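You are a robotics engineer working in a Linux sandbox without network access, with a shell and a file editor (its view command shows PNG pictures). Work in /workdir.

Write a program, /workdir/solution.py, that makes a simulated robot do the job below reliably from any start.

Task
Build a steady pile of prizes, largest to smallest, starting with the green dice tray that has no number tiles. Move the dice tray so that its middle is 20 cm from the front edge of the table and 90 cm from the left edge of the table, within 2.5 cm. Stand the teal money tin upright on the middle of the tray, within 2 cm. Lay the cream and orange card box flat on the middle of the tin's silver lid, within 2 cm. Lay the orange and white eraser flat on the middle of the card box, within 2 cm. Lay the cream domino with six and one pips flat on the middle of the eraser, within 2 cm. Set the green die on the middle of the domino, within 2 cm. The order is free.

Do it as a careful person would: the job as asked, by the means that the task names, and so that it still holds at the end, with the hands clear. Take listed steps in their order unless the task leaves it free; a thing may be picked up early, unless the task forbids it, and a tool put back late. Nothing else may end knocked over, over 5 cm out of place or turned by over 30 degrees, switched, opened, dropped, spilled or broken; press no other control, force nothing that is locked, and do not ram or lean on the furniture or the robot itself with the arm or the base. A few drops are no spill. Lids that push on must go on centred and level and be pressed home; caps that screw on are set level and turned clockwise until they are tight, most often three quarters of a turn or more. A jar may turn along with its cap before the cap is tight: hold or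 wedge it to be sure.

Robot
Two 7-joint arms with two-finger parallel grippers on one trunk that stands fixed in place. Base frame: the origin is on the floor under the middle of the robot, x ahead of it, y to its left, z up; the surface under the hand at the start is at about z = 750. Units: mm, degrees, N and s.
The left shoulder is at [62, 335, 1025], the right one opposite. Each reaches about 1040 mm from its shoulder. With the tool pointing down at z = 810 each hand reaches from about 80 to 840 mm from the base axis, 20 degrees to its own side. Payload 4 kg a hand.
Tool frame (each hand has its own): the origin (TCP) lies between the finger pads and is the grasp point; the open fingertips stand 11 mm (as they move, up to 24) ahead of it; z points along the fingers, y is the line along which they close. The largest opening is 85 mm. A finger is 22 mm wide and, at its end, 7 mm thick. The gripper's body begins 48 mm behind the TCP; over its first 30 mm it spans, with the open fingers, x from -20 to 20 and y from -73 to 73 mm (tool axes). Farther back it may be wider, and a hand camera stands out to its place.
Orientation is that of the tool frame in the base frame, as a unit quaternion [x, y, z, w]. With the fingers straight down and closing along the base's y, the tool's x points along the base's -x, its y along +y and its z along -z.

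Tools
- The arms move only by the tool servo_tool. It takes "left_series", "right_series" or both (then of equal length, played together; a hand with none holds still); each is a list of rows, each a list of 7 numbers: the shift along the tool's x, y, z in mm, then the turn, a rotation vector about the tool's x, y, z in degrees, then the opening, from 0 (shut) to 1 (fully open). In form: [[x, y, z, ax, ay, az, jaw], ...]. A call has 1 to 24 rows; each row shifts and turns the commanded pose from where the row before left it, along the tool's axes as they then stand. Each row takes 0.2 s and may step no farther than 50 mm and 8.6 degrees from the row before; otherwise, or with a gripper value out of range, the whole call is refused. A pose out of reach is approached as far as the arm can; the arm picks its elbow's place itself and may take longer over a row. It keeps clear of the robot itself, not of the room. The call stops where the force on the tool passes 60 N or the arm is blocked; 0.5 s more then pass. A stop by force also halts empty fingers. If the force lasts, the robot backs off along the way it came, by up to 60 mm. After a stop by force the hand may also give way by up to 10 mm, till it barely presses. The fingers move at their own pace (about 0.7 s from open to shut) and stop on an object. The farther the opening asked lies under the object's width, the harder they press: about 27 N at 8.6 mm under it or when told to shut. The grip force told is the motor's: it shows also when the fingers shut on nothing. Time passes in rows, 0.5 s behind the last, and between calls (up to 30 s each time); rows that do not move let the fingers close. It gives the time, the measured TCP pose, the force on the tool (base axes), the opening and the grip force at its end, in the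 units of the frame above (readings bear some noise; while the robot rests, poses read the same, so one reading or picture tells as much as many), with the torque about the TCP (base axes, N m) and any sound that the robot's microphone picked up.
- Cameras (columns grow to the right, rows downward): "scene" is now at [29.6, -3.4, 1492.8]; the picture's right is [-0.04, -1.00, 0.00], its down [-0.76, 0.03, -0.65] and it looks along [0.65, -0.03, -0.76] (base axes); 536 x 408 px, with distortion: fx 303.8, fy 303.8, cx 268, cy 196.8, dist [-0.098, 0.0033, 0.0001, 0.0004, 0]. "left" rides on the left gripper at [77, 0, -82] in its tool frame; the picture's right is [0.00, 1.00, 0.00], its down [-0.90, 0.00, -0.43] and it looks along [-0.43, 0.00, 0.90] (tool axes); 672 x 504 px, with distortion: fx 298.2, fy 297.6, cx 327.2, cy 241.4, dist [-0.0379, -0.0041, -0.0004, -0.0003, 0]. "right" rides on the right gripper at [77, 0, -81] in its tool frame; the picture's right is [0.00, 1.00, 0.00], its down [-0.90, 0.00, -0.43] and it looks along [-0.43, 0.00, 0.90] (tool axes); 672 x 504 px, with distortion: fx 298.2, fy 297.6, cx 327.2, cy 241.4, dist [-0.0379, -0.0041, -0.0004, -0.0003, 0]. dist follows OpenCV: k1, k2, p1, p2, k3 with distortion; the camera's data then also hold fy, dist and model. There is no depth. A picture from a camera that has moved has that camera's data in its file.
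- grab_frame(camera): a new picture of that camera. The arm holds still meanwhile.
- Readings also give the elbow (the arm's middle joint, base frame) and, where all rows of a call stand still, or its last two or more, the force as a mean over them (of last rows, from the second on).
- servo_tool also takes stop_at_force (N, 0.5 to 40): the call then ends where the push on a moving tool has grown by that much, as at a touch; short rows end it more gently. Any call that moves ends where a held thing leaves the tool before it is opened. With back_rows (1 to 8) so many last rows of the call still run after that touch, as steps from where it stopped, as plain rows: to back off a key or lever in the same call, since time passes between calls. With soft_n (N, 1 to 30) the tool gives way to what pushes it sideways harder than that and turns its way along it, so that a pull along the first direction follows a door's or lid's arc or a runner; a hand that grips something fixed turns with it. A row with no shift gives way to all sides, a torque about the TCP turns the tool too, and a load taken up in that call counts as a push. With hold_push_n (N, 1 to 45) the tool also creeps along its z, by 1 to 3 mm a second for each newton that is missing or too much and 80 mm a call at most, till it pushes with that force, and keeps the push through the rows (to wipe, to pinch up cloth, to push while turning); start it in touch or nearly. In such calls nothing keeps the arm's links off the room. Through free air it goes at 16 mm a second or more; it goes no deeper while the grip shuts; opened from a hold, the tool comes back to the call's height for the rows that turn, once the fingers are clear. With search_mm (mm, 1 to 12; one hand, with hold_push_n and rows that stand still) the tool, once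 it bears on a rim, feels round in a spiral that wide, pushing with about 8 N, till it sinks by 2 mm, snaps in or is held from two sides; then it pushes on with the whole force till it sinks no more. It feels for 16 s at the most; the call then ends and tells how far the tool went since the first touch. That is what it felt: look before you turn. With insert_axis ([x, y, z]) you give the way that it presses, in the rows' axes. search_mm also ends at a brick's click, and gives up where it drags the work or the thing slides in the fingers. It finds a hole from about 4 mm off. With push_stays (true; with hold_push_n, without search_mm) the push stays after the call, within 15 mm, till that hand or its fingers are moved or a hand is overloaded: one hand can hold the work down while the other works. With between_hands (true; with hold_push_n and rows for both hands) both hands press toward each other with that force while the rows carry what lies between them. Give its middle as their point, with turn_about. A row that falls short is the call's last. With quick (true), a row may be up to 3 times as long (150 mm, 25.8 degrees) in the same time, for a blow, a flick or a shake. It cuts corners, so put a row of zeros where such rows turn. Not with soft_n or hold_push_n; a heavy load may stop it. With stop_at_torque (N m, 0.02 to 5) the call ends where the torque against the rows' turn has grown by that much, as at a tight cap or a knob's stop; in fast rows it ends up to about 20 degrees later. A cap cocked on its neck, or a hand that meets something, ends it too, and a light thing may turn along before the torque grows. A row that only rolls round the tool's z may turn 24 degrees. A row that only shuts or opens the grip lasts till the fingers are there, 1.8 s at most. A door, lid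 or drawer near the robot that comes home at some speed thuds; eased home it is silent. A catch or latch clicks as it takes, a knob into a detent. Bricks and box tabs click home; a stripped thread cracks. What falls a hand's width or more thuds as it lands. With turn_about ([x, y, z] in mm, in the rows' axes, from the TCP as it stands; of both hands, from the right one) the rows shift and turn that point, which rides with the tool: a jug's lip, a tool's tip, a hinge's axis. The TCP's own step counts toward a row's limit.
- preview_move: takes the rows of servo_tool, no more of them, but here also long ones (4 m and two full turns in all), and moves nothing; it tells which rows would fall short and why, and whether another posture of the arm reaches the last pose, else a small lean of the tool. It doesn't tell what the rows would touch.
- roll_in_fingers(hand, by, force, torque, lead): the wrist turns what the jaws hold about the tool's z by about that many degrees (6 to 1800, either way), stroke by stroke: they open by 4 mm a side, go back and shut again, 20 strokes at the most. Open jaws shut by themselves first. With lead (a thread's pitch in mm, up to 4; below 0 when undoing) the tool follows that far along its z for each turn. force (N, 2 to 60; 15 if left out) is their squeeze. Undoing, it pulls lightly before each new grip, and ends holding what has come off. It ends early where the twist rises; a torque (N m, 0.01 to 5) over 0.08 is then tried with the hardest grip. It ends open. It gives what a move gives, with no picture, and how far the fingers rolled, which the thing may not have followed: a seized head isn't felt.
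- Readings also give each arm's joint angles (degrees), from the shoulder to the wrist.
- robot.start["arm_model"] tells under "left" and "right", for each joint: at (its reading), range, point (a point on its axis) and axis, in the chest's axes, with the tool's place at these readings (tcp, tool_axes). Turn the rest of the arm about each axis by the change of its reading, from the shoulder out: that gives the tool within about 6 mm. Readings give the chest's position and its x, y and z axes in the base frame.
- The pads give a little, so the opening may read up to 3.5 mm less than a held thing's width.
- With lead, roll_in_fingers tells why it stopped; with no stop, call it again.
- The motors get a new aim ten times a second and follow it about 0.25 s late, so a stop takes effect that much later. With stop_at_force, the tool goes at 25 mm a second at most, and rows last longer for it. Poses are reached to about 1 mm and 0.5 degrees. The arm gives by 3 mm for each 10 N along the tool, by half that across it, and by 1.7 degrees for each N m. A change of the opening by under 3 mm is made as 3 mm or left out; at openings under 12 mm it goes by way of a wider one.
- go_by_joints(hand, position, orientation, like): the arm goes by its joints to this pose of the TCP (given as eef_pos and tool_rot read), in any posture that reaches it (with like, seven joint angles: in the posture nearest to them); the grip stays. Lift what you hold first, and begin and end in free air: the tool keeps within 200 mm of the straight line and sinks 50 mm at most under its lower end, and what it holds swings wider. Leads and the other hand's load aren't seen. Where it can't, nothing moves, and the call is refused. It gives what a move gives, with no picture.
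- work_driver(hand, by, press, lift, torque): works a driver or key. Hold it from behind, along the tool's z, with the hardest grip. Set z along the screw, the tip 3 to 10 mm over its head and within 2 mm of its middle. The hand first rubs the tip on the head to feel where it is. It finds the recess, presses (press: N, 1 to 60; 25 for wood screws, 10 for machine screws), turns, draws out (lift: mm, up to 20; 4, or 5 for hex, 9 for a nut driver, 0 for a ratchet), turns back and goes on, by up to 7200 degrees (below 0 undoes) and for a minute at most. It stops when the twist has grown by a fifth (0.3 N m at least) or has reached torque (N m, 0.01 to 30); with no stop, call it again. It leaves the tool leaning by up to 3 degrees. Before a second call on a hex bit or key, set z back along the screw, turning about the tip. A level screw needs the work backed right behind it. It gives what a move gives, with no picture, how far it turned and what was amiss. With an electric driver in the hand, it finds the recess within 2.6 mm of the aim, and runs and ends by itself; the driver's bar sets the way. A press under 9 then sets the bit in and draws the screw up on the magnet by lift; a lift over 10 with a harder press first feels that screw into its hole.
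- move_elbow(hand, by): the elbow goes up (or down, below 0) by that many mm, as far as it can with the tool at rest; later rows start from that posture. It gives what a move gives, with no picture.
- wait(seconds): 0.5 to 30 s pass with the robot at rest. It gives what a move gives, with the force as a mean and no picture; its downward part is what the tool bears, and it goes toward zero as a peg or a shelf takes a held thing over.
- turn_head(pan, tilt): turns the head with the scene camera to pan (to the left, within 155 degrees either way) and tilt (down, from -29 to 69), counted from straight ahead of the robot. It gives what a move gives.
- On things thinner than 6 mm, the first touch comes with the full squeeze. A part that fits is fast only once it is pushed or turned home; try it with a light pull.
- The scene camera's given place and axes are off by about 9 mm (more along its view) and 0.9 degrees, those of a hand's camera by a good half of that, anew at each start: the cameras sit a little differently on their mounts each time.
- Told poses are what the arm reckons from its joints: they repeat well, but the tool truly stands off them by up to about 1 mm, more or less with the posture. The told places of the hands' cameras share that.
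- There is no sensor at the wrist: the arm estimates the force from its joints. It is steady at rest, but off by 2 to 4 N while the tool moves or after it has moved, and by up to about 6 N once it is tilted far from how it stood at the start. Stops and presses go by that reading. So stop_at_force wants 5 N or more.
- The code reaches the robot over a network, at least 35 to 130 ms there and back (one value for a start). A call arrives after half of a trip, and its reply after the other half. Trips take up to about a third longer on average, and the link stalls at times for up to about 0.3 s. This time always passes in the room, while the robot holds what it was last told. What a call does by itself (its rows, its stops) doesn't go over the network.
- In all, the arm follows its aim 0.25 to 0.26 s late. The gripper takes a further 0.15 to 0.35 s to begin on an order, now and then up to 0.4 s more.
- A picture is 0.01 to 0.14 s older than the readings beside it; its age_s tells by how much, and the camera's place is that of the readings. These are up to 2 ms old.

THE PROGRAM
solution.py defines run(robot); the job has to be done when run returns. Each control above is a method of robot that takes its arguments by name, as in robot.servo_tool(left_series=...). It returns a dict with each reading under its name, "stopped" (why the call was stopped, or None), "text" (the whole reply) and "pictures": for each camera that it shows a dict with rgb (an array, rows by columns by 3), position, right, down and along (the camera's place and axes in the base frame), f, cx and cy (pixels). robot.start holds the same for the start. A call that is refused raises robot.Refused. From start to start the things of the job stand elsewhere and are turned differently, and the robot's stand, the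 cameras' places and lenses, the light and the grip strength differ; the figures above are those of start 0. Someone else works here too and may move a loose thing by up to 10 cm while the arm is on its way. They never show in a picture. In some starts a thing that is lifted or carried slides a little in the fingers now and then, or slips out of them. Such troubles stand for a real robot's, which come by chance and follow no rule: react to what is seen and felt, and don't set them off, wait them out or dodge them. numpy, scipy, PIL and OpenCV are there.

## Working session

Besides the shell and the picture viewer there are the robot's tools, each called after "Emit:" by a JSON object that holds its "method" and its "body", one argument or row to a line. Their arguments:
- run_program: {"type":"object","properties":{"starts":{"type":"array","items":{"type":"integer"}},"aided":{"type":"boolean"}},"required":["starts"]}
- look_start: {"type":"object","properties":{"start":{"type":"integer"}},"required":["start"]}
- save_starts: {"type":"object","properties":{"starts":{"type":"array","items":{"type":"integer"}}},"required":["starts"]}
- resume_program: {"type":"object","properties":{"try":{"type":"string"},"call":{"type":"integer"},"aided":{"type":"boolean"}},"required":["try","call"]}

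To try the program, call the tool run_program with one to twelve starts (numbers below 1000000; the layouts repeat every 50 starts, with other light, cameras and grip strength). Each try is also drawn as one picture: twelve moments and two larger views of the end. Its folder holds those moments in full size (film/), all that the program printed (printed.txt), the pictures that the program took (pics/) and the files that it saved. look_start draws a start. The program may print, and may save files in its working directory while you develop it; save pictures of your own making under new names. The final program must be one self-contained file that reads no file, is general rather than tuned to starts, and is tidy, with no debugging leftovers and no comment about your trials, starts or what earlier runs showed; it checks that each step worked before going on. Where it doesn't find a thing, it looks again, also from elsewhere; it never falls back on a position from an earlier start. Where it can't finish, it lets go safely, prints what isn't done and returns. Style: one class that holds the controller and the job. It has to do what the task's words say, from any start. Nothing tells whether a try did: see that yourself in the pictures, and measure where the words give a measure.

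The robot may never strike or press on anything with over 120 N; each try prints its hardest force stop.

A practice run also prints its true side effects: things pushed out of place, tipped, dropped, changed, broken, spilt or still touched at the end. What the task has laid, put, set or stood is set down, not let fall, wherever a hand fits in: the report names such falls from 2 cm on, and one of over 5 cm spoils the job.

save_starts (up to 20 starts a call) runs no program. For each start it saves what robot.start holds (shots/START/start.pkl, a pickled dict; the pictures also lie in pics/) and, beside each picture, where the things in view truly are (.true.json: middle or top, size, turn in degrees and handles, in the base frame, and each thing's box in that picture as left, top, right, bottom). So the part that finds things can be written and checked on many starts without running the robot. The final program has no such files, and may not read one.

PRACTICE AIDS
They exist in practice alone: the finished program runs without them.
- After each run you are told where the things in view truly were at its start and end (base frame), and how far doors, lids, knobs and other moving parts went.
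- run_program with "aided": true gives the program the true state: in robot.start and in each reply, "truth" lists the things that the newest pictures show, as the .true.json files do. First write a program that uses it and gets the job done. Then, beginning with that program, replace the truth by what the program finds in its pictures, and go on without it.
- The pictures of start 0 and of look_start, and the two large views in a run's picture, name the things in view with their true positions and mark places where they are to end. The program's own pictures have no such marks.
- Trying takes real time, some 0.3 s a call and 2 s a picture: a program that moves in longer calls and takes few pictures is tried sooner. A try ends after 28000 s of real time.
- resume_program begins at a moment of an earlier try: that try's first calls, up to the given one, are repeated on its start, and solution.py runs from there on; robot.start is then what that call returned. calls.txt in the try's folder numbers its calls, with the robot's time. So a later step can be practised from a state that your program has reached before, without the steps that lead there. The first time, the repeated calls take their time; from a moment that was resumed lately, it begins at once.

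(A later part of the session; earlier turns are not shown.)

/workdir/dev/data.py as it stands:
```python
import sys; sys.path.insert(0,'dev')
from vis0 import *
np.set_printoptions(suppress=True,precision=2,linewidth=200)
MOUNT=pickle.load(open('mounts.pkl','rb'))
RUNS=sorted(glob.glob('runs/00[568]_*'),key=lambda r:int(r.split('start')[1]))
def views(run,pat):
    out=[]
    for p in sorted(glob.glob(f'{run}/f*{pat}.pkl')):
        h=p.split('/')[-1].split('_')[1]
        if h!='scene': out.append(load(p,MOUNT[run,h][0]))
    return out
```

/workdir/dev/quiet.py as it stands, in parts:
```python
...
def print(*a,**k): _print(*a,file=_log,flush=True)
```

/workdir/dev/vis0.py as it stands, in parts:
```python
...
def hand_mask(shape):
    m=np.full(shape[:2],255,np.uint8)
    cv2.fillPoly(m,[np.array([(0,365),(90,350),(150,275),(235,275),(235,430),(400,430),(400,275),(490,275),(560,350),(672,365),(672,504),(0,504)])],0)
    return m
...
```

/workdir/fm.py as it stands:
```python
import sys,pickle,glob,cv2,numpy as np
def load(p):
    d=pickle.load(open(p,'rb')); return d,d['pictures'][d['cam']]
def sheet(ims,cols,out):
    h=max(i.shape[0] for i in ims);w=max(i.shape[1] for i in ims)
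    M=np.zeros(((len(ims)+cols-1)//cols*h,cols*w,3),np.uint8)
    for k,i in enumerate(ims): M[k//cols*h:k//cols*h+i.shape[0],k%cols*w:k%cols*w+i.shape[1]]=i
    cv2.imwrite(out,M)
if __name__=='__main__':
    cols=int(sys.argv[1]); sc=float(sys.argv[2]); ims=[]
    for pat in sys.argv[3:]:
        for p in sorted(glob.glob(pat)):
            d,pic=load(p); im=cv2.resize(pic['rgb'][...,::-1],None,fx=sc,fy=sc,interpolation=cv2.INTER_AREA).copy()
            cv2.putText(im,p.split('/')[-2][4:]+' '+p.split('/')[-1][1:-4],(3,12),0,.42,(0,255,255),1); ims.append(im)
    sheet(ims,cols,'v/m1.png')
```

View /workdir/v/m1.png

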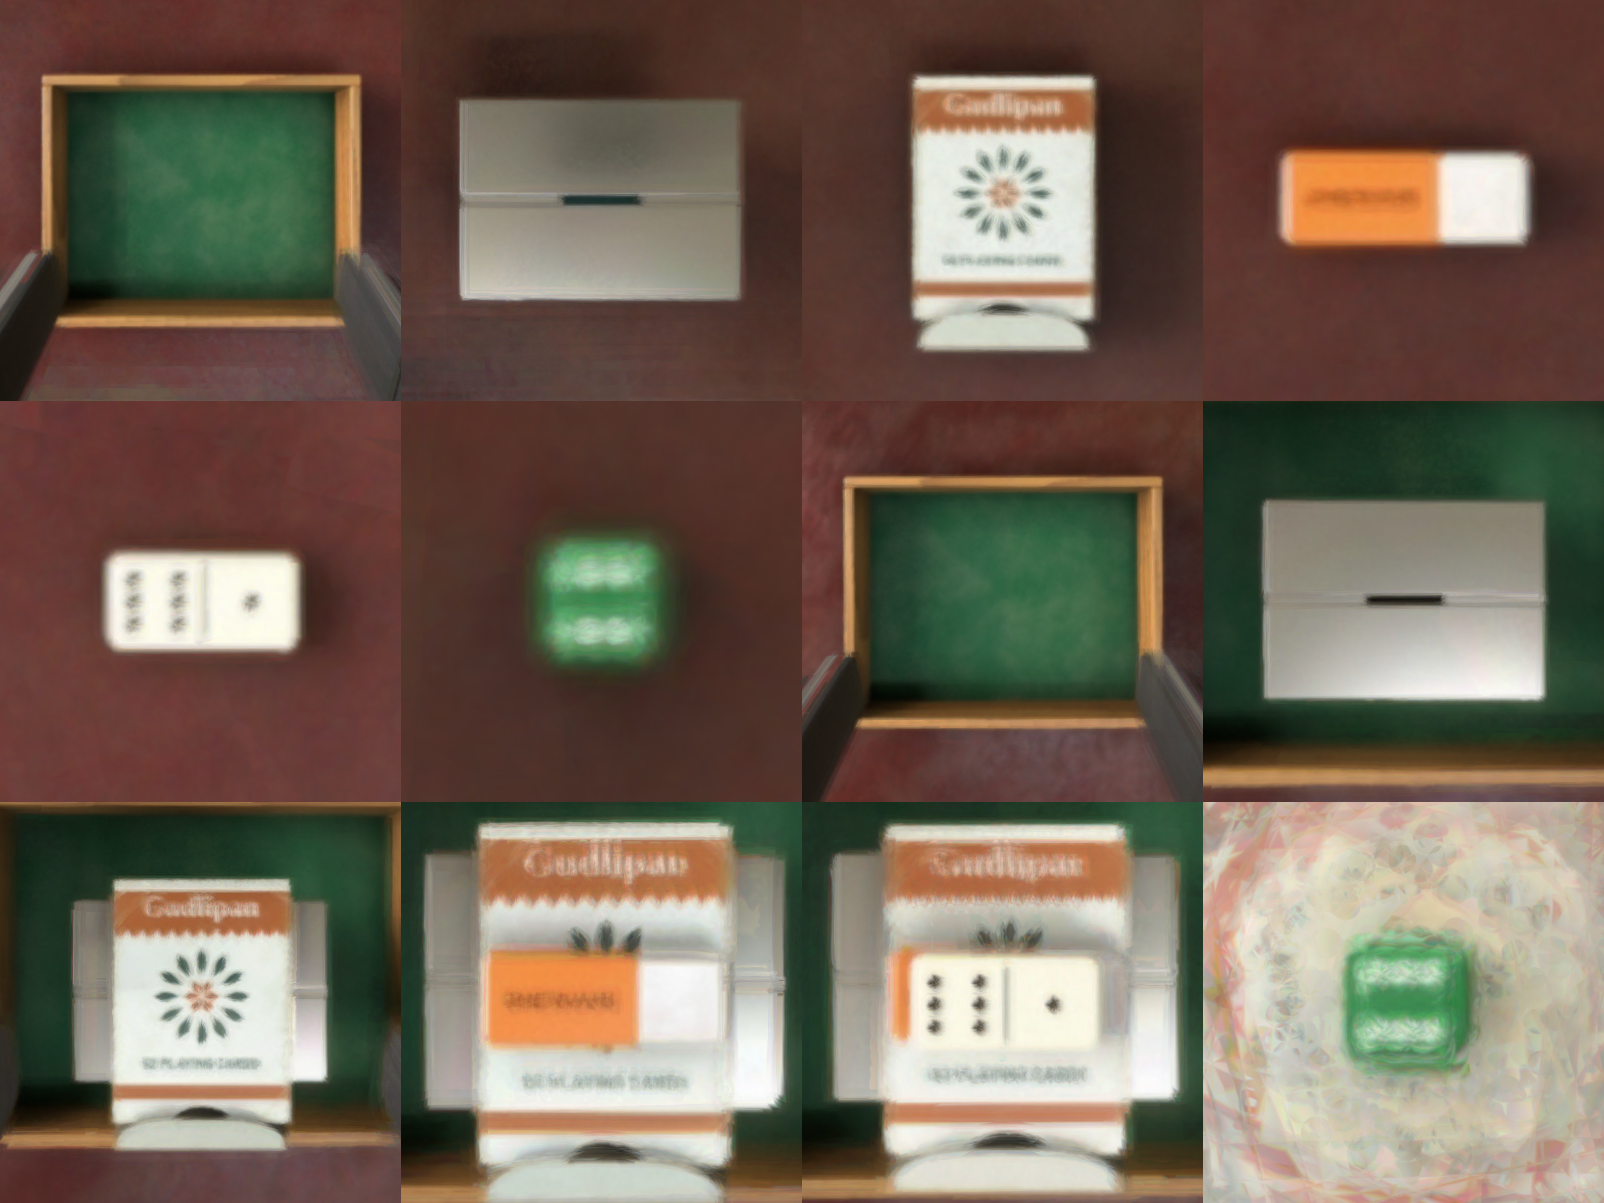

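```bash
cd /workdir; cat > dev/m0.py <<'E'
import sys; sys.path.insert(0,'dev')
from data import *
from scipy import fft
LEATHER,FELT,WOOD=(95,50,48),(42,100,62),(205,155,90)
SILVER,CREAM,ORANGE,RUST,INK,GREEN=(150,145,135),(235,237,225),(250,145,60),(190,110,70),(45,55,50),(55,135,65)
FACES={
 'dice tray':[(0,0,190,240,WOOD),(0,0,174,224,None),(0,0,140,190,FELT)],
 'money tin lid':[(0,0,75,105,SILVER),(0,0,3.5,30,INK)],
 'card box':[(-52,0,12,60,CREAM),(0,0,92,68,CREAM),(33,0,17,68,RUST),(-33.5,0,5,68,RUST),(-23,0,3,44,(160,170,165)),(-41,0,3,14,INK),(3,0,10,10,(210,160,130))]
   +[(3+13*np.cos(a),13*np.sin(a),4.5,4.5,INK) for a in np.radians(range(0,360,30))],
 'eraser':[(0,0,22,62,CREAM),(0,10,22,37,ORANGE),(0,11,4,28,(200,105,50))],
 'domino':[(0,0,24,48,CREAM),(0,0,20,1,(130,130,120)),(0,-12,3.2,3.2,INK)]+[(x,y,3.2,3.2,INK) for x in(-5.7,0,5.7) for y in(6.3,17.7)],
 'green die':[(0,0,16,16,GREEN),(0,0,11,11,(100,165,105))]}
SIZE={'dice tray':(190,240,38),'money tin lid':(75,105,90),'card box':(92,68,20),'eraser':(22,62,12),'domino':(24,48,8),'green die':(16,16,16)}
GAIN={'money tin lid':(.3,1,1),'green die':(.5,1,1)}
def feat(rgb):
    g=np.log(rgb.astype(np.float32)+20)
    return np.dstack([g.mean(2),g[...,0]-g[...,1],g[...,2]-g[...,1]])
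def plan(v,img,centre,n,mm,z):
    A=np.array([[0,mm,0],[mm,0,0],[0,0,0.]]); A[:,2]=np.r_[centre,z]-v.p-A[:,0]*n[1]-A[:,1]*n[0]
    return cv2.warpPerspective(img,v.K@v.R.T@A,(2*n[1]+1,2*n[0]+1),flags=cv2.INTER_LINEAR|cv2.WARP_INVERSE_MAP)
def prep(v):
    if not hasattr(v,'ok'):
        v.ok=hand_mask(v.rgb.shape); v.ok[:2]=v.ok[-2:]=0; v.ok[:,:2]=v.ok[:,-2:]=0
    return v
def mosaic(V,centre,n,mm,z):
    X,Y=np.meshgrid(centre[0]+mm*np.arange(-n[0],n[0]+1),centre[1]+mm*np.arange(-n[1],n[1]+1),indexing='ij')
    S=0;W=0
    for v in V:
        prep(v); d=np.dstack([X,Y,0*X+z])-v.p
        w=(plan(v,v.ok,centre,n,mm,z)>250)*(d@v.R[:,2]>0)*(abs(z-v.p[2])/np.linalg.norm(d,axis=2))**8
        S=S+feat(plan(v,v.rgb,centre,n,mm,z))*w[...,None]; W=W+w
    return (S/(W[...,None]+1e-12)).astype(np.float32),(W>0).astype(np.float32)
def face(name,ground,rim):
    k=4; sx,sy,_=SIZE[name]; n=int((np.hypot(sx,sy)/2+rim+6)*k)
    im=np.zeros((2*n+1,2*n+1,3),np.float32)+ground; w=np.zeros(im.shape[:2],np.float32)
    for x,y,a,b,c in [(0,0,sx+2*rim,sy+2*rim,ground)]+FACES[name]:
        sl=np.s_[round(n+k*(x-a/2)):round(n+k*(x+a/2))+1,round(n+k*(y-b/2)):round(n+k*(y+b/2))+1]
        w[sl]=c is not None
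        if c is not None: im[sl]=c
    return im,w,n,k
def match(name,V,centre,radius,z,mm,yaws,ground=LEATHER,rim=None,top=1,hp=0,lam=.05):
    sx,sy,_=SIZE[name]
    if rim is None: rim=np.clip(min(sx,sy)/4,5,15)
    im,w,n,k=face(name,ground,rim); r=int(n/k/mm)
    im=cv2.GaussianBlur(im,(0,0),max(.6,mm/2)*k)
    m=[int(a/mm) for a in np.broadcast_to(radius,2)]
    F,ok=mosaic(V,centre,[m[0]+r,m[1]+r],mm,z); g=np.float32(GAIN.get(name,(1,1,1)))
    if hp: F=F-.8*cv2.GaussianBlur(F*ok[...,None],(0,0),hp/mm)/(cv2.GaussianBlur(ok,(0,0),hp/mm)[...,None]+1e-6)
    F=F*g; F-=F[ok>0].mean(0) if ok.any() else 0
    shape=[fft.next_fast_len(s,True) for s in ok.shape]
    def spec(I,W): return fft.rfft2(np.moveaxis(np.dstack([W,I*W[...,None],(I*I).sum(2)*W]),2,0),shape)
    A=spec(F,ok); S=[]
    for yaw in yaws:
        M=cv2.getRotationMatrix2D((0,0),-yaw,k*mm); M[:,2]=n-M[:,:2]@[r,r]
        T,W=[cv2.warpAffine(a,M,(2*r+1,2*r+1),flags=cv2.INTER_LINEAR|cv2.WARP_INVERSE_MAP,borderMode=cv2.BORDER_REPLICATE) for a in(im,w)]
        T=feat(T)
        if hp: T=T-.8*cv2.GaussianBlur(T,(0,0),hp/mm)
        B=spec(T*g,W).conj()
        C=fft.irfft2(np.concatenate([A*B[0],A[0]*B[1:],(A[1:4]*B[1:4]).sum(0)[None]]),shape)[:,:2*m[0]+1,:2*m[1]+1]
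        N=np.maximum(C[0],1)
        ff=C[4]-(C[1:4]**2).sum(0)/N; tt=C[8]-(C[5:8]**2).sum(0)/N; ft=C[9]-(C[1:4]*C[5:8]).sum(0)/N
        S.append(ft/np.sqrt(np.maximum(tt*(ff+lam*tt),1))*np.clip(N/W.sum()/.3-1.67,0,1))
    S=np.array(S); out=[]
    for _ in range(top):
        a,i,j=np.unravel_index(S.argmax(),S.shape)
        out.append(np.array([centre[0]+(i-m[0])*mm,centre[1]+(j-m[1])*mm,yaws[a],S[a,i,j]]))
        q=int(max(sx,sy)*.6/mm); S[:,max(0,i-q):i+q+1,max(0,j-q):j+q+1]=-1
    return out
def wrap(a,p): return (a+p/2)%p-p/2
SYM={'dice tray':180,'money tin lid':180,'green die':90}
E
cat > t4.py <<'E'
from dev.m0 import *
hp=float(sys.argv[1])
R={n:[] for n in SIZE}
for run in RUNS:
    V=views(run,'survey'); T={}
    for v in V: T.update(v.T)
    top=T['table front']['top']; c=(top[0]-150+380,top[1])
    for name,(sx,sy,h) in SIZE.items():
        mm=np.clip(min(sx,sy)/14,2,5); t0=time.time()
        o=match(name,V,c,(370,870),750+h,mm,np.arange(0,SYM.get(name,360),15),top=3,hp=hp*mm)
        e=[np.hypot(*(p[:2]-T[name]['centre'][:2])) for p in o]
        k=int(np.argmin(e)); R[name].append((k,e[k],o[k][3],max(p[3] for i,p in enumerate(o) if i!=k),time.time()-t0))
        if k or e[k]>10: print(run,name,np.array(o).round(2).tolist(),T[name]['centre'])
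for n,r in R.items():
    r=np.array(r); print(n,'err max',r[:,1].max().round(1),'true',np.percentile(r[:,2],[0,10,50]),'false',np.percentile(r[:,3],[50,90,100]),'margin',(r[:,2]-r[:,3]).min().round(2),'t',r[:,4].mean().round(1))
E
export OMP_NUM_THREADS=1; python3 t4.py 0 > o0.txt 2>&1 & python3 t4.py 2.5 > o1.txt 2>&1; wait; cat o0.txt; echo; cat o1.txt
```

```text
runs/005_start0 money tin lid [[525.0, -815.0, 90.0, 0.62], [570.0, -255.0, 0.0, 0.61], [915.0, 570.0, 90.0, 0.6]] [570.0, -272.0, 835.0]
runs/005_start0 green die [[1011.0, -34.0, 75.0, 0.79], [967.0, -262.0, 45.0, 0.66], [735.0, 592.0, 45.0, 0.57]] [967.0, -263.0, 758.0]
runs/006_start1 money tin lid [[520.0, -735.0, 90.0, 0.65], [635.0, -215.0, 90.0, 0.59], [910.0, 655.0, 90.0, 0.59]] [645.0, -242.0, 835.0]
runs/006_start1 green die [[1009.0, 68.0, 15.0, 0.78], [837.0, -248.0, 75.0, 0.71], [735.0, 694.0, 60.0, 0.55]] [841.0, -250.0, 758.0]
runs/006_start2 money tin lid [[485.0, -815.0, 90.0, 0.67], [490.0, 405.0, 90.0, 0.59], [870.0, 570.0, 90.0, 0.57]] [436.0, -249.0, 835.0]
runs/006_start2 green die [[961.0, -36.0, 75.0, 0.72], [769.0, -320.0, 0.0, 0.62], [647.0, 648.0, 15.0, 0.53]] [772.0, -321.0, 758.0]
runs/006_start3 money tin lid [[480.0, -815.0, 90.0, 0.63], [870.0, 570.0, 90.0, 0.58], [1100.0, 110.0, 0.0, 0.56]] [589.0, -352.0, 835.0]
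runs/006_start3 green die [[959.0, -34.0, 0.0, 0.8], [891.0, -162.0, 0.0, 0.73], [649.0, 650.0, 15.0, 0.52]] [895.0, -163.0, 758.0]
runs/006_start4 money tin lid [[485.0, -775.0, 90.0, 0.68], [425.0, -205.0, 0.0, 0.59], [875.0, 615.0, 90.0, 0.59]] [426.0, -206.0, 835.0]
runs/006_start5 money tin lid [[445.0, -735.0, 90.0, 0.72], [835.0, 655.0, 90.0, 0.57], [1055.0, -530.0, 0.0, 0.57]] [385.0, -233.0, 835.0]
runs/006_start6 money tin lid [[485.0, -815.0, 90.0, 0.63], [870.0, 575.0, 90.0, 0.59], [1090.0, 435.0, 0.0, 0.57]] [475.0, -352.0, 835.0]
runs/006_start6 green die [[961.0, -32.0, 0.0, 0.77], [893.0, -376.0, 15.0, 0.64], [715.0, 650.0, 75.0, 0.48]] [893.0, -377.0, 758.0]
runs/006_start7 green die [[909.0, 16.0, 0.0, 0.77], [749.0, -330.0, 0.0, 0.56], [599.0, 700.0, 15.0, 0.55]] [752.0, -332.0, 758.0]
runs/008_start9 green die [[959.0, 18.0, 0.0, 0.73], [839.0, -328.0, 45.0, 0.68], [649.0, 698.0, 15.0, 0.51]] [842.0, -329.0, 758.0]
runs/008_start10 money tin lid [[440.0, -740.0, 90.0, 0.67], [830.0, 655.0, 90.0, 0.61], [490.0, -395.0, 0.0, 0.58]] [488.0, -403.0, 835.0]
runs/008_start10 green die [[907.0, 66.0, 15.0, 0.78], [789.0, -240.0, 45.0, 0.63], [597.0, 748.0, 15.0, 0.5]] [795.0, -243.0, 758.0]
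runs/008_start11 green die [[911.0, 18.0, 15.0, 0.75], [805.0, -344.0, 60.0, 0.63], [599.0, 700.0, 15.0, 0.56]] [804.0, -344.0, 758.0]
runs/008_start12 money tin lid [[445.0, -815.0, 90.0, 0.72], [835.0, 575.0, 90.0, 0.58], [1055.0, -540.0, 0.0, 0.57]] [400.0, -420.0, 835.0]
runs/008_start13 money tin lid [[440.0, -775.0, 90.0, 0.73], [835.0, 615.0, 90.0, 0.57], [1055.0, -520.0, 0.0, 0.56]] [395.0, -334.0, 835.0]
runs/008_start13 green die [[911.0, 16.0, 75.0, 0.78], [845.0, -126.0, 15.0, 0.75], [599.0, 698.0, 15.0, 0.55]] [845.0, -126.0, 758.0]
runs/008_start14 money tin lid [[365.0, -735.0, 90.0, 0.66], [755.0, 655.0, 90.0, 0.55], [500.0, 160.0, 0.0, 0.54]] [273.0, -186.0, 835.0]
runs/008_start15 green die [[959.0, 66.0, 0.0, 0.78], [823.0, -2.0, 75.0, 0.72], [649.0, 748.0, 15.0, 0.51]] [823.0, -3.0, 758.0]
runs/008_start16 money tin lid [[445.0, -735.0, 90.0, 0.6], [830.0, 655.0, 90.0, 0.59], [555.0, 170.0, 0.0, 0.52]] [418.0, -332.0, 835.0]
runs/008_start16 green die [[909.0, 64.0, 75.0, 0.77], [655.0, -172.0, 45.0, 0.74], [601.0, 748.0, 15.0, 0.53]] [656.0, -172.0, 758.0]
runs/008_start17 green die [[959.0, 66.0, 0.0, 0.76], [907.0, -98.0, 45.0, 0.74], [859.0, 76.0, 0.0, 0.47]] [909.0, -98.0, 758.0]
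runs/008_start18 money tin lid [[480.0, -780.0, 90.0, 0.67], [1090.0, 445.0, 0.0, 0.62], [870.0, 615.0, 90.0, 0.61]] [529.0, -365.0, 835.0]
runs/008_start18 green die [[959.0, 16.0, 0.0, 0.79], [835.0, -238.0, 60.0, 0.78], [647.0, 700.0, 15.0, 0.53]] [837.0, -239.0, 758.0]
runs/008_start19 green die [[1011.0, 14.0, 0.0, 0.81], [879.0, -52.0, 75.0, 0.74], [737.0, 642.0, 45.0, 0.53]] [881.0, -50.0, 758.0]
dice tray err max 5.0 true [0.69 0.74 0.78] false [0.53 0.59 0.62] margin 0.19 t 0.4
money tin lid err max 568.1 true [0.54 0.59 0.67] false [0.62 0.68 0.69] margin -0.11 t 0.1
card box err max 5.7 true [0.83 0.86 0.89] false [0.62 0.66 0.72] margin 0.14 t 0.2
eraser err max 3.2 true [0.77 0.85 0.9 ] false [0.55 0.58 0.58] margin 0.26 t 0.8
domino err max 3.6 true [0.8  0.88 0.91] false [0.72 0.75 0.76] margin 0.1 t 0.8
green die err max 6.7 true [0.56 0.63 0.74] false [0.77 0.79 0.81] margin -0.21 t 0.3

runs/005_start0 money tin lid [[525.0, -815.0, 90.0, 0.5], [570.0, -255.0, 0.0, 0.48], [1135.0, 170.0, 0.0, 0.47]] [570.0, -272.0, 835.0]
runs/005_start0 green die [[1011.0, -34.0, 0.0, 0.69], [967.0, -264.0, 30.0, 0.51], [765.0, 648.0, 75.0, 0.48]] [967.0, -263.0, 758.0]
runs/006_start1 money tin lid [[520.0, -740.0, 90.0, 0.53], [1135.0, 190.0, 0.0, 0.5], [635.0, -215.0, 90.0, 0.48]] [645.0, -242.0, 835.0]
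runs/006_start1 green die [[1009.0, 68.0, 0.0, 0.69], [837.0, -248.0, 75.0, 0.57], [699.0, 750.0, 15.0, 0.48]] [841.0, -250.0, 758.0]
runs/006_start2 money tin lid [[485.0, -820.0, 90.0, 0.59], [490.0, 405.0, 90.0, 0.53], [1090.0, 465.0, 0.0, 0.51]] [436.0, -249.0, 835.0]
runs/006_start2 green die [[961.0, -36.0, 75.0, 0.61], [771.0, -322.0, 45.0, 0.47], [649.0, 648.0, 15.0, 0.42]] [772.0, -321.0, 758.0]
runs/006_start3 money tin lid [[480.0, -815.0, 90.0, 0.54], [1090.0, 465.0, 0.0, 0.49], [1095.0, 110.0, 0.0, 0.46]] [589.0, -352.0, 835.0]
runs/006_start3 green die [[959.0, -34.0, 0.0, 0.71], [893.0, -162.0, 0.0, 0.61], [715.0, 650.0, 75.0, 0.43]] [895.0, -163.0, 758.0]
runs/006_start4 green die [[961.0, 16.0, 0.0, 0.69], [697.0, -162.0, 0.0, 0.68], [861.0, 28.0, 0.0, 0.45]] [696.0, -163.0, 758.0]
runs/006_start5 money tin lid [[445.0, -735.0, 90.0, 0.62], [1055.0, 490.0, 0.0, 0.52], [1055.0, -530.0, 0.0, 0.52]] [385.0, -233.0, 835.0]
runs/006_start6 money tin lid [[485.0, -820.0, 90.0, 0.55], [1090.0, 435.0, 0.0, 0.52], [1095.0, -495.0, 0.0, 0.5]] [475.0, -352.0, 835.0]
runs/006_start6 green die [[961.0, -32.0, 0.0, 0.68], [893.0, -378.0, 15.0, 0.51], [715.0, 650.0, 75.0, 0.4]] [893.0, -377.0, 758.0]
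runs/006_start7 green die [[907.0, 16.0, 0.0, 0.68], [599.0, 700.0, 15.0, 0.47], [809.0, 30.0, 0.0, 0.44]] [752.0, -332.0, 758.0]
runs/006_start8 green die [[959.0, 66.0, 0.0, 0.65], [915.0, -196.0, 75.0, 0.59], [543.0, -806.0, 0.0, 0.41]] [916.0, -199.0, 758.0]
runs/008_start9 green die [[959.0, 18.0, 0.0, 0.64], [841.0, -328.0, 30.0, 0.54], [715.0, 700.0, 75.0, 0.41]] [842.0, -329.0, 758.0]
runs/008_start10 money tin lid [[445.0, -740.0, 90.0, 0.55], [1055.0, -565.0, 0.0, 0.51], [1050.0, 495.0, 0.0, 0.49]] [488.0, -403.0, 835.0]
runs/008_start10 green die [[907.0, 66.0, 0.0, 0.68], [809.0, 78.0, 0.0, 0.45], [787.0, -240.0, 45.0, 0.43]] [795.0, -243.0, 758.0]
runs/008_start11 green die [[909.0, 18.0, 30.0, 0.64], [805.0, -344.0, 75.0, 0.54], [599.0, 700.0, 15.0, 0.46]] [804.0, -344.0, 758.0]
runs/008_start12 money tin lid [[445.0, -815.0, 90.0, 0.63], [1055.0, -540.0, 0.0, 0.52], [490.0, -915.0, 90.0, 0.49]] [400.0, -420.0, 835.0]
runs/008_start13 money tin lid [[445.0, -775.0, 90.0, 0.62], [1055.0, -520.0, 0.0, 0.49], [1055.0, -415.0, 0.0, 0.48]] [395.0, -334.0, 835.0]
runs/008_start13 green die [[911.0, 16.0, 75.0, 0.68], [845.0, -126.0, 15.0, 0.63], [357.0, -338.0, 75.0, 0.45]] [845.0, -126.0, 758.0]
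runs/008_start14 money tin lid [[365.0, -735.0, 90.0, 0.58], [240.0, 595.0, 0.0, 0.52], [240.0, -810.0, 0.0, 0.47]] [273.0, -186.0, 835.0]
runs/008_start15 green die [[959.0, 66.0, 0.0, 0.69], [823.0, -2.0, 75.0, 0.58], [713.0, 748.0, 75.0, 0.41]] [823.0, -3.0, 758.0]
runs/008_start16 money tin lid [[445.0, -740.0, 90.0, 0.52], [1055.0, -545.0, 0.0, 0.5], [1055.0, 495.0, 0.0, 0.49]] [418.0, -332.0, 835.0]
runs/008_start16 green die [[909.0, 64.0, 0.0, 0.66], [655.0, -172.0, 45.0, 0.58], [601.0, 748.0, 15.0, 0.43]] [656.0, -172.0, 758.0]
runs/008_start17 money tin lid [[485.0, -740.0, 90.0, 0.55], [1100.0, -190.0, 0.0, 0.49], [1090.0, 445.0, 0.0, 0.49]] [607.0, -188.0, 835.0]
runs/008_start17 green die [[959.0, 64.0, 30.0, 0.66], [907.0, -98.0, 45.0, 0.58], [715.0, 748.0, 75.0, 0.41]] [909.0, -98.0, 758.0]
runs/008_start18 money tin lid [[1090.0, 445.0, 0.0, 0.56], [480.0, -780.0, 90.0, 0.55], [1095.0, 105.0, 0.0, 0.47]] [529.0, -365.0, 835.0]
runs/008_start18 green die [[959.0, 16.0, 0.0, 0.7], [835.0, -238.0, 60.0, 0.65], [647.0, 700.0, 15.0, 0.44]] [837.0, -239.0, 758.0]
runs/008_start19 green die [[1011.0, 14.0, 0.0, 0.71], [881.0, -52.0, 75.0, 0.6], [767.0, 698.0, 75.0, 0.44]] [881.0, -50.0, 758.0]
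dice tray err max 5.0 true [0.49 0.58 0.64] false [0.37 0.4  0.4 ] margin 0.16 t 0.4
money tin lid err max 573.1 true [0.48 0.49 0.59] false [0.53 0.57 0.6 ] margin -0.06 t 0.1
card box err max 5.0 true [0.72 0.76 0.82] false [0.51 0.53 0.55] margin 0.17 t 0.2
eraser err max 3.2 true [0.64 0.74 0.81] false [0.51 0.54 0.55] margin 0.15 t 0.8
domino err max 3.0 true [0.68 0.8  0.85] false [0.65 0.68 0.7 ] margin 0.04 t 0.8
green die err max 366.5 true [0.43 0.47 0.58] false [0.68 0.7  0.71] margin -0.25 t 0.3
```

```bash
cd /workdir; python3 - <<'E'
s=open('dev/m0.py').read()
s=s.replace("""        S=S+feat(plan(v,v.rgb,centre,n,mm,z))*w[...,None]; W=W+w""","""        f=feat(plan(v,v.rgb,centre,n,mm,z)); w=w*np.exp(PAR['k']*np.clip(cv2.GaussianBlur(f[...,1],(0,0),1),-.3,.4))
        S=S+f*w[...,None]; W=W+w""")
s=s.replace("def feat","PAR={'k':0,'abs':1}\ndef feat",1)
s=s.replace("F=F*g; F-=F[ok>0].mean(0) if ok.any() else 0","F=F*g")
s=s.replace("    return np.dstack([g.mean(2),","    return np.dstack([g.mean(2)-4.7,")
s=s.replace("        S.append(ft/","        ff=ff+PAR['abs']*((C[2:4]-C[6:8])**2).sum(0)/N\n        S.append(ft/")
open('dev/m0.py','w').write(s)
s=open('t4.py').read()
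s=s.replace("hp=float(sys.argv[1])","hp=0; PAR.update(k=float(sys.argv[1]),abs=float(sys.argv[2]))").replace("if k or e[k]>10: print","if k or e[k]>25: print")
open('t4.py','w').write(s)
E
export OMP_NUM_THREADS=1; python3 t4.py 6 2 > o0.txt 2>&1 & python3 t4.py 15 2 > o1.txt 2>&1; wait; cat o0.txt; echo; cat o1.txt
```

```text
runs/006_start1 money tin lid [[655.0, 795.0, 0.0, 0.54], [635.0, -215.0, 90.0, 0.45], [785.0, 790.0, 0.0, 0.45]] [645.0, -242.0, 835.0]
runs/006_start2 money tin lid [[835.0, -510.0, 75.0, 0.49], [485.0, -815.0, 90.0, 0.46], [440.0, -230.0, 0.0, 0.41]] [436.0, -249.0, 835.0]
runs/006_start4 money tin lid [[485.0, -775.0, 90.0, 0.44], [430.0, -200.0, 0.0, 0.4], [770.0, -420.0, 90.0, 0.39]] [426.0, -206.0, 835.0]
runs/006_start5 money tin lid [[445.0, -735.0, 90.0, 0.48], [575.0, -240.0, 90.0, 0.46], [1055.0, 490.0, 0.0, 0.31]] [385.0, -233.0, 835.0]
runs/008_start12 money tin lid [[445.0, -815.0, 90.0, 0.48], [580.0, -255.0, 90.0, 0.4], [465.0, 310.0, 135.0, 0.32]] [400.0, -420.0, 835.0]
runs/008_start13 money tin lid [[445.0, -775.0, 90.0, 0.49], [700.0, 835.0, 90.0, 0.32], [690.0, -270.0, 90.0, 0.31]] [395.0, -334.0, 835.0]
runs/008_start14 money tin lid [[705.0, -420.0, 75.0, 0.44], [365.0, -735.0, 90.0, 0.41], [965.0, 630.0, 165.0, 0.3]] [273.0, -186.0, 835.0]
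runs/008_start16 money tin lid [[445.0, -735.0, 90.0, 0.35], [445.0, -290.0, 30.0, 0.35], [765.0, 320.0, 30.0, 0.29]] [418.0, -332.0, 835.0]
dice tray err max 12.0 true [0.67 0.72 0.76] false [0.53 0.58 0.61] margin 0.18 t 0.4
money tin lid err max 491.3 true [0.31 0.4  0.49] false [0.41 0.49 0.54] margin -0.17 t 0.1
card box err max 5.7 true [0.82 0.83 0.86] false [0.56 0.65 0.67] margin 0.17 t 0.2
eraser err max 3.2 true [0.69 0.84 0.88] false [0.48 0.52 0.54] margin 0.25 t 0.8
domino err max 3.6 true [0.78 0.87 0.9 ] false [0.72 0.78 0.8 ] margin 0.09 t 0.8
green die err max 5.0 true [0.68 0.69 0.74] false [0.41 0.43 0.43] margin 0.26 t 0.3

runs/006_start1 money tin lid [[655.0, 795.0, 0.0, 0.54], [645.0, -235.0, 0.0, 0.46], [785.0, 790.0, 0.0, 0.45]] [645.0, -242.0, 835.0]
runs/006_start2 money tin lid [[835.0, -510.0, 75.0, 0.49], [485.0, -815.0, 90.0, 0.46], [440.0, -235.0, 0.0, 0.42]] [436.0, -249.0, 835.0]
runs/006_start4 money tin lid [[485.0, -775.0, 90.0, 0.44], [430.0, -200.0, 0.0, 0.39], [1095.0, 445.0, 0.0, 0.36]] [426.0, -206.0, 835.0]
runs/006_start5 money tin lid [[445.0, -735.0, 90.0, 0.48], [575.0, -240.0, 90.0, 0.42], [1055.0, 490.0, 0.0, 0.31]] [385.0, -233.0, 835.0]
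runs/008_start12 money tin lid [[445.0, -815.0, 90.0, 0.48], [465.0, 310.0, 135.0, 0.33], [490.0, -915.0, 90.0, 0.32]] [400.0, -420.0, 835.0]
runs/008_start13 money tin lid [[445.0, -775.0, 90.0, 0.49], [700.0, 835.0, 90.0, 0.32], [330.0, 750.0, 15.0, 0.3]] [395.0, -334.0, 835.0]
runs/008_start14 money tin lid [[365.0, -735.0, 90.0, 0.41], [510.0, 145.0, 0.0, 0.35], [965.0, 630.0, 165.0, 0.3]] [273.0, -186.0, 835.0]
runs/008_start16 money tin lid [[445.0, -735.0, 90.0, 0.35], [445.0, -290.0, 30.0, 0.34], [770.0, 325.0, 45.0, 0.28]] [418.0, -332.0, 835.0]
dice tray err max 12.0 true [0.65 0.68 0.73] false [0.53 0.58 0.61] margin 0.15 t 0.4
money tin lid err max 443.8 true [0.34 0.39 0.54] false [0.41 0.48 0.54] margin -0.08 t 0.1
card box err max 5.0 true [0.82 0.84 0.87] false [0.59 0.68 0.71] margin 0.13 t 0.2
eraser err max 3.2 true [0.69 0.84 0.88] false [0.49 0.53 0.55] margin 0.23 t 0.9
domino err max 3.6 true [0.79 0.87 0.89] false [0.74 0.82 0.83] margin 0.05 t 0.8
green die err max 5.0 true [0.6  0.68 0.74] false [0.41 0.42 0.43] margin 0.2 t 0.3
```

```bash
cd /workdir; cat > t5.py <<'E'
from dev.m0 import *
from fm import sheet
ims=[]
for run in RUNS:
    V=views(run,'right_survey'); T={}
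    for v in V: T.update(v.T)
    c=views(run,'_tin')[0].T['money tin lid']['centre']
    for v in (V[0],V[3],views(run,'_tin')[0]):
        im=plan(v,v.rgb,c[:2],(70,80),1.5,840)[::-1,::-1,::-1].copy(); cv2.putText(im,run.split('start')[1],(3,12),0,.4,(0,255,255),1); ims.append(im)
sheet(ims,9,'v/m1.png')
E
python3 t5.py
```

```text
(no output)
```

View /workdir/v/m1.png

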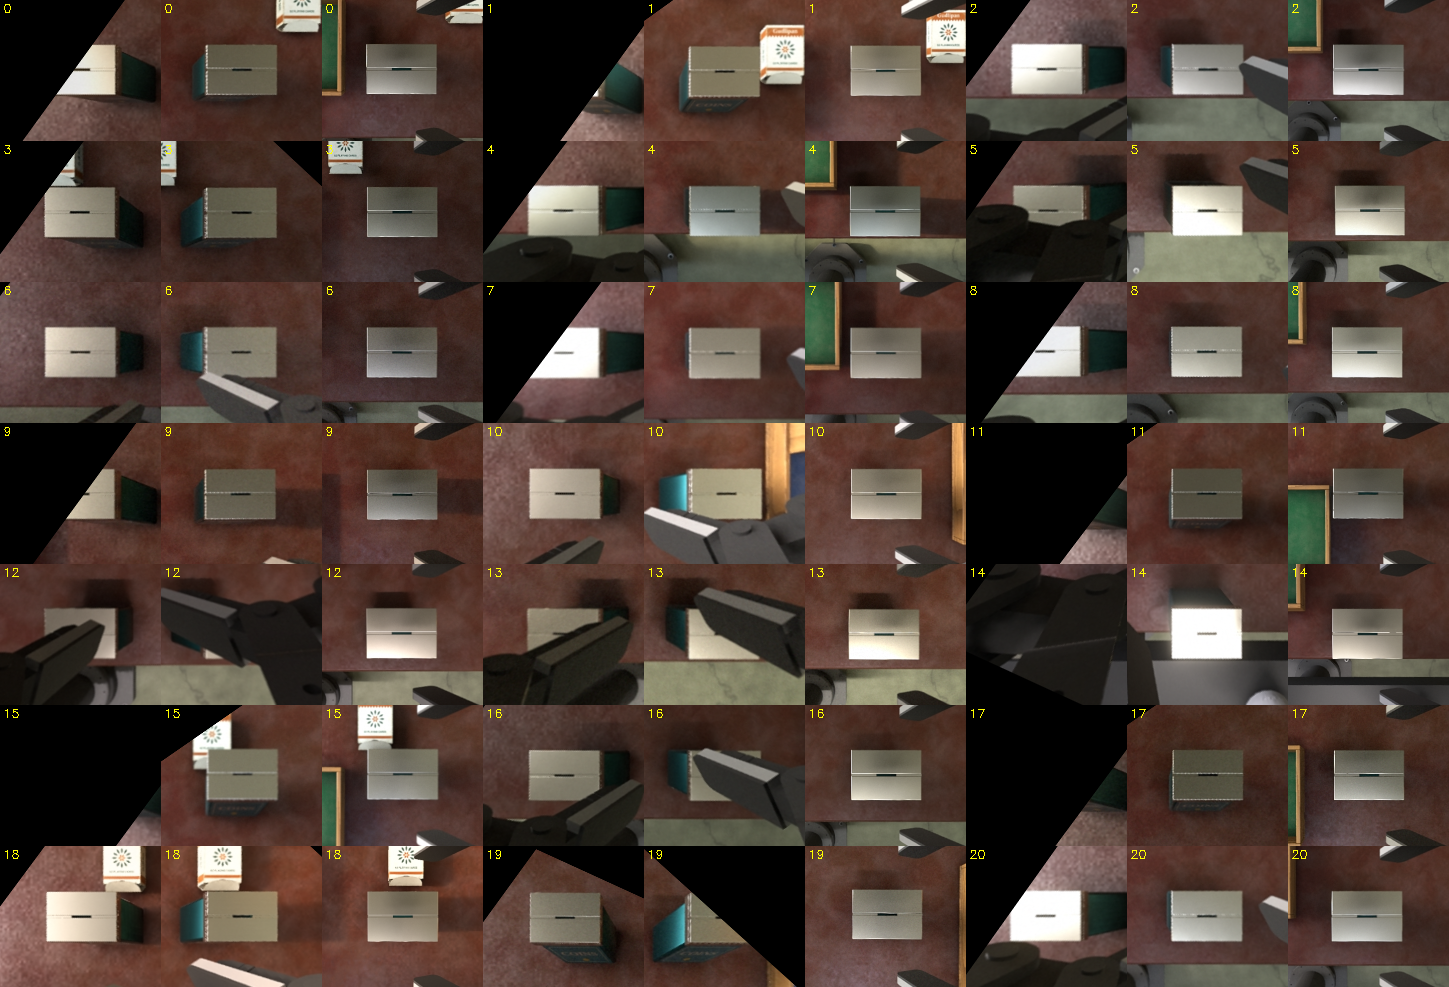

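```bash
cd /workdir; python3 - <<'E'
s=open('dev/m0.py').read()
i=s.index('def face'); j=s.index('def wrap')
new='''def face(name,ground,mm):
    k=4; sx,sy,_=SIZE[name]; rim=np.clip(min(sx,sy)/4,5,12); n=int((np.hypot(sx,sy)/2+rim+6)*k)
    im=np.zeros((2*n+1,2*n+1,5),np.float32); im[...,:3]=ground
    def box(x,y,a,b): return im[round(n+k*(x-a/2)):round(n+k*(x+a/2))+1,round(n+k*(y-b/2)):round(n+k*(y+b/2))+1]
    box(0,0,sx+2*rim,sy+2*rim)[...,3]=1
    e=PAR['e']+2*mm; box(0,0,sx-e,sy-e)[...,4]=1
    for x,y,a,b,c in FACES[name]:
        if c is None: box(x,y,a,b)[...,3:]=0
        else:
            box(x,y,a,b)[...,:3]=c
            if name=='dice tray' and a<150: box(x,y,a,b)[...,3:]=1
    im[...,:3]=cv2.GaussianBlur(im[...,:3],(0,0),max(.6,mm/2)*k)
    return im,n,k
CACHE={}
def match(name,v,centre,radius,z,mm,yaws,ground=LEATHER,lam=.05):
    sx,sy,_=SIZE[name]; prep(v)
    if (name,ground,mm) not in CACHE: CACHE[name,ground,mm]=face(name,ground,mm)
    im,n,k=CACHE[name,ground,mm]; r=int(n/k/mm)
    m=[int(a/mm) for a in np.broadcast_to(radius,2)]; nn=[m[0]+r,m[1]+r]
    px=abs(v.p[2]-z)/v.K[0,0]; src=cv2.GaussianBlur(v.rgb,(0,0),.4*mm/px) if mm>1.5*px else v.rgb
    g=np.float32(GAIN.get(name,(1,1,1)))
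    F=feat(plan(v,src,centre,nn,mm,z))*g; ok=(plan(v,v.ok,centre,nn,mm,z)>250).astype(np.float32)
    shape=[fft.next_fast_len(s,True) for s in ok.shape]
    def spec(I,W): return fft.rfft2(np.moveaxis(np.dstack([W,I*W[...,None],(I*I).sum(2)*W]),2,0),shape)
    A=spec(F,ok); S=[]
    for yaw in yaws:
        M=cv2.getRotationMatrix2D((0,0),-yaw,k*mm); M[:,2]=n-M[:,:2]@[r,r]
        T=cv2.warpAffine(im,M,(2*r+1,2*r+1),flags=cv2.INTER_NEAREST|cv2.WARP_INVERSE_MAP,borderMode=cv2.BORDER_REPLICATE)
        out=[]
        for W,ab in((T[...,3],2),(T[...,4],PAR['abs']))[:1 if name=='green die' else 2]:
            B=spec(feat(T[...,:3])*g,W).conj()
            C=fft.irfft2(np.concatenate([A*B[0],A[0]*B[1:],(A[1:4]*B[1:4]).sum(0)[None]]),shape)[:,:2*m[0]+1,:2*m[1]+1]
            N=np.maximum(C[0],1)
            ff=C[4]-(C[1:4]**2).sum(0)/N; tt=C[8]-(C[5:8]**2).sum(0)/N; ft=C[9]-(C[1:4]*C[5:8]).sum(0)/N
            ff=ff+ab*((C[2:4]-C[6:8])**2).sum(0)/N
            out.append(ft/np.sqrt(np.maximum(tt*(ff+lam*tt),1e-3))*np.clip(N/W.sum()/.3-2,0,1))
        S.append(out)
    S=np.array(S); Q=S.mean(1)
    a,i,j=np.unravel_index(Q.argmax(),Q.shape)
    return np.array([centre[0]+(i-m[0])*mm,centre[1]+(j-m[1])*mm,yaws[a],Q[a,i,j],S[a,0,i,j],S[a,-1,i,j]])
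'''
s=s[:i]+new+s[j:]
s=s.replace("PAR={'k':0,'abs':1}","PAR={'e':2,'abs':0}").replace("GAIN={'money tin lid':(.3,1,1),","GAIN={'money tin lid':(.6,1,1),")
open('dev/m0.py','w').write(s)
E
cat > t4.py <<'E'
from dev.m0 import *
R={n:[] for n in SIZE}
MM={'dice tray':5,'money tin lid':2.5,'card box':3,'eraser':2.5,'domino':1.5,'green die':2}
for run in RUNS[int(sys.argv[1])::2]:
    V=views(run,'survey'); T={}
    for v in V+views(run,'_tin'): T.update(v.T)
    for name,(sx,sy,h) in SIZE.items():
        t0=time.time()
        o=np.array([match(name,v,v.p[:2]+[50,0],(220,300),750+h,MM[name],np.arange(0,SYM.get(name,360),15)) for v in V])
        e=np.hypot(*(o[:,:2]-T[name]['centre'][:2]).T); good=e<15
        tr=o[good][o[good,3].argmax()] if good.any() else np.zeros(6); fa=o[~good][o[~good,3].argmax()]
        R[name].append((*tr[3:],*fa[3:],time.time()-t0))
        if tr[3]<fa[3]+.1: print(run,name,tr,fa,T[name]['centre'])
for n,r in R.items():
    r=np.array(r); print(n,'true min',r[:,:3].min(0),'med',np.median(r[:,:3],0),'false max',r[:,3:6].max(0),'margin',(r[:,0]-r[:,3]).min().round(2),'t',r[:,6].mean().round(1))
E
export OMP_NUM_THREADS=1; python3 t4.py 0 > o0.txt 2>&1 & python3 t4.py 1 > o1.txt 2>&1; wait; cat o0.txt; echo; cat o1.txt
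```

```text
runs/005_start0 dice tray [0. 0. 0. 0. 0. 0.] [950.06 638.35   0.     0.6    0.46   0.73] [614.0, -51.0, 769.0]
runs/005_start0 domino [0. 0. 0. 0. 0. 0.] [ 857.58 -194.95   90.      0.39    0.46    0.31] [786.0, 320.0, 754.0]
runs/006_start2 dice tray [0. 0. 0. 0. 0. 0.] [900.24 637.99   0.     0.62   0.56   0.69] [565.0, -52.0, 769.0]
runs/006_start2 money tin lid [0. 0. 0. 0. 0. 0.] [ 485.68 -820.89   90.      0.25    0.51   -0.02] [436.0, -249.0, 835.0]
runs/006_start2 green die [0. 0. 0. 0. 0. 0.] [645.59 646.95  30.     0.41   0.41   0.41] [772.0, -321.0, 758.0]
runs/006_start4 dice tray [0. 0. 0. 0. 0. 0.] [529.46 366.46 165.     0.52   0.6    0.44] [567.0, -2.0, 769.0]
runs/006_start6 dice tray [0. 0. 0. 0. 0. 0.] [900.44 638.16   0.     0.57   0.46   0.67] [566.0, -52.0, 769.0]
runs/006_start6 money tin lid [ 477.13 -348.66    0.      0.34    0.36    0.33] [ 705.67 -153.57   90.      0.28    0.61   -0.04] [475.0, -352.0, 835.0]
runs/006_start8 dice tray [0. 0. 0. 0. 0. 0.] [901.24 736.87   0.     0.59   0.5    0.68] [567.0, 48.0, 769.0]
runs/006_start8 domino [0. 0. 0. 0. 0. 0.] [859.05 199.43 165.     0.4    0.58   0.22] [819.0, 248.0, 754.0]
runs/008_start10 dice tray [0. 0. 0. 0. 0. 0.] [849.07 735.31   0.     0.54   0.45   0.63] [514.0, 48.0, 769.0]
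runs/008_start10 domino [0. 0. 0. 0. 0. 0.] [808.44 198.83 165.     0.44   0.6    0.28] [749.0, 367.0, 754.0]
runs/008_start10 green die [0. 0. 0. 0. 0. 0.] [ 515.43 -438.62    0.      0.43    0.43    0.43] [795.0, -243.0, 758.0]
runs/008_start12 dice tray [0. 0. 0. 0. 0. 0.] [853.79 637.51   0.     0.61   0.58   0.64] [516.0, -52.0, 769.0]
runs/008_start12 money tin lid [0. 0. 0. 0. 0. 0.] [ 446.42 -816.11   90.      0.25    0.51   -0.  ] [400.0, -420.0, 835.0]
runs/008_start12 domino [0. 0. 0. 0. 0. 0.] [ 652.37 -241.68   90.      0.41    0.5     0.32] [800.0, 241.0, 754.0]
runs/008_start14 dice tray [0. 0. 0. 0. 0. 0.] [481.75 201.86   0.     0.54   0.58   0.5 ] [416.0, 49.0, 769.0]
runs/008_start14 money tin lid [0. 0. 0. 0. 0. 0.] [ 673.8  -354.61   90.      0.27    0.58   -0.03] [273.0, -186.0, 835.0]
runs/008_start16 dice tray [0. 0. 0. 0. 0. 0.] [854.21 738.85   0.     0.56   0.5    0.63] [537.0, 192.0, 769.0]
runs/008_start16 money tin lid [0. 0. 0. 0. 0. 0.] [ 847.77 -181.46   90.      0.25    0.54   -0.03] [418.0, -332.0, 835.0]
runs/008_start18 dice tray [0. 0. 0. 0. 0. 0.] [895.57 686.23   0.     0.53   0.44   0.61] [567.0, -2.0, 769.0]
runs/008_start20 dice tray [0. 0. 0. 0. 0. 0.] [854.19 739.13   0.     0.51   0.45   0.58] [516.0, 49.0, 769.0]
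dice tray true min [0. 0. 0.] med [0. 0. 0.] false max [0.62 0.6  0.73] margin -0.62 t 0.3
money tin lid true min [0. 0. 0.] med [0.46 0.47 0.46] false max [0.28 0.61 0.2 ] margin -0.27 t 0.9
card box true min [0.84 0.84 0.82] med [0.87 0.87 0.87] false max [0.59 0.57 0.63] margin 0.25 t 1.0
eraser true min [0.89 0.83 0.92] med [0.9  0.86 0.95] false max [0.64 0.51 0.92] margin 0.26 t 1.3
domino true min [0. 0. 0.] med [0.78 0.86 0.71] false max [0.46 0.64 0.34] margin -0.44 t 4.1
green die true min [0. 0. 0.] med [0.7 0.7 0.7] false max [0.43 0.43 0.43] margin -0.43 t 0.3

runs/006_start1 dice tray [0. 0. 0. 0. 0. 0.] [508.72 385.52  15.     0.5    0.61   0.39] [616.0, 48.0, 769.0]
runs/006_start1 domino [967.47 268.33   0.     0.47   0.73   0.2 ] [953.87 143.37   0.     0.4    0.64   0.15] [968.0, 268.0, 754.0]
runs/006_start3 dice tray [0. 0. 0. 0. 0. 0.] [900.47 637.24   0.     0.53   0.48   0.59] [565.0, -52.0, 769.0]
runs/006_start5 dice tray [0. 0. 0. 0. 0. 0.] [853.99 736.33   0.     0.57   0.55   0.6 ] [515.0, 48.0, 769.0]
runs/006_start7 dice tray [0. 0. 0. 0. 0. 0.] [848.85 688.2    0.     0.52   0.47   0.57] [516.0, -2.0, 769.0]
runs/008_start9 dice tray [495.59  82.25  15.     0.47   0.59   0.36] [900.19 689.13   0.     0.6    0.49   0.71] [505.0, 75.0, 769.0]
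runs/008_start11 dice tray [0. 0. 0. 0. 0. 0.] [574.5  320.29   0.     0.52   0.58   0.45] [515.0, -3.0, 769.0]
runs/008_start11 domino [0. 0. 0. 0. 0. 0.] [810.82 152.03 165.     0.46   0.61   0.31] [748.0, 269.0, 754.0]
runs/008_start13 dice tray [0. 0. 0. 0. 0. 0.] [851.71 689.5    0.     0.59   0.58   0.6 ] [516.0, -2.0, 769.0]
runs/008_start13 money tin lid [0. 0. 0. 0. 0. 0.] [ 443.04 -773.61   90.      0.25    0.52   -0.01] [395.0, -334.0, 835.0]
runs/008_start13 card box [0. 0. 0. 0. 0. 0.] [ 710.77 -313.78  180.      0.64    0.7     0.58] [745.0, -316.0, 760.0]
runs/008_start15 dice tray [0. 0. 0. 0. 0. 0.] [901.03 736.67   0.     0.52   0.43   0.61] [566.0, 49.0, 769.0]
runs/008_start15 domino [0. 0. 0. 0. 0. 0.] [858.12 198.9  165.     0.42   0.61   0.24] [774.0, 309.0, 754.0]
runs/008_start17 dice tray [0. 0. 0. 0. 0. 0.] [897.89 734.78   0.     0.57   0.46   0.69] [567.0, 48.0, 769.0]
runs/008_start19 dice tray [0. 0. 0. 0. 0. 0.] [952.19 689.02   0.     0.6    0.49   0.7 ] [615.0, -1.0, 769.0]
dice tray true min [0. 0. 0.] med [0. 0. 0.] false max [0.6  0.61 0.71] margin -0.6 t 0.3
money tin lid true min [0. 0. 0.] med [0.63 0.55 0.61] false max [0.28 0.61 0.24] margin -0.25 t 0.9
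card box true min [0. 0. 0.] med [0.85 0.86 0.84] false max [0.64 0.7  0.66] margin -0.64 t 1.0
eraser true min [0.74 0.67 0.8 ] med [0.91 0.88 0.95] false max [0.65 0.49 0.9 ] margin 0.12 t 1.3
domino true min [0. 0. 0.] med [0.8  0.84 0.76] false max [0.46 0.68 0.31] margin -0.46 t 4.1
green die true min [0.54 0.54 0.54] med [0.7 0.7 0.7] false max [0.43 0.43 0.43] margin 0.14 t 0.3
```

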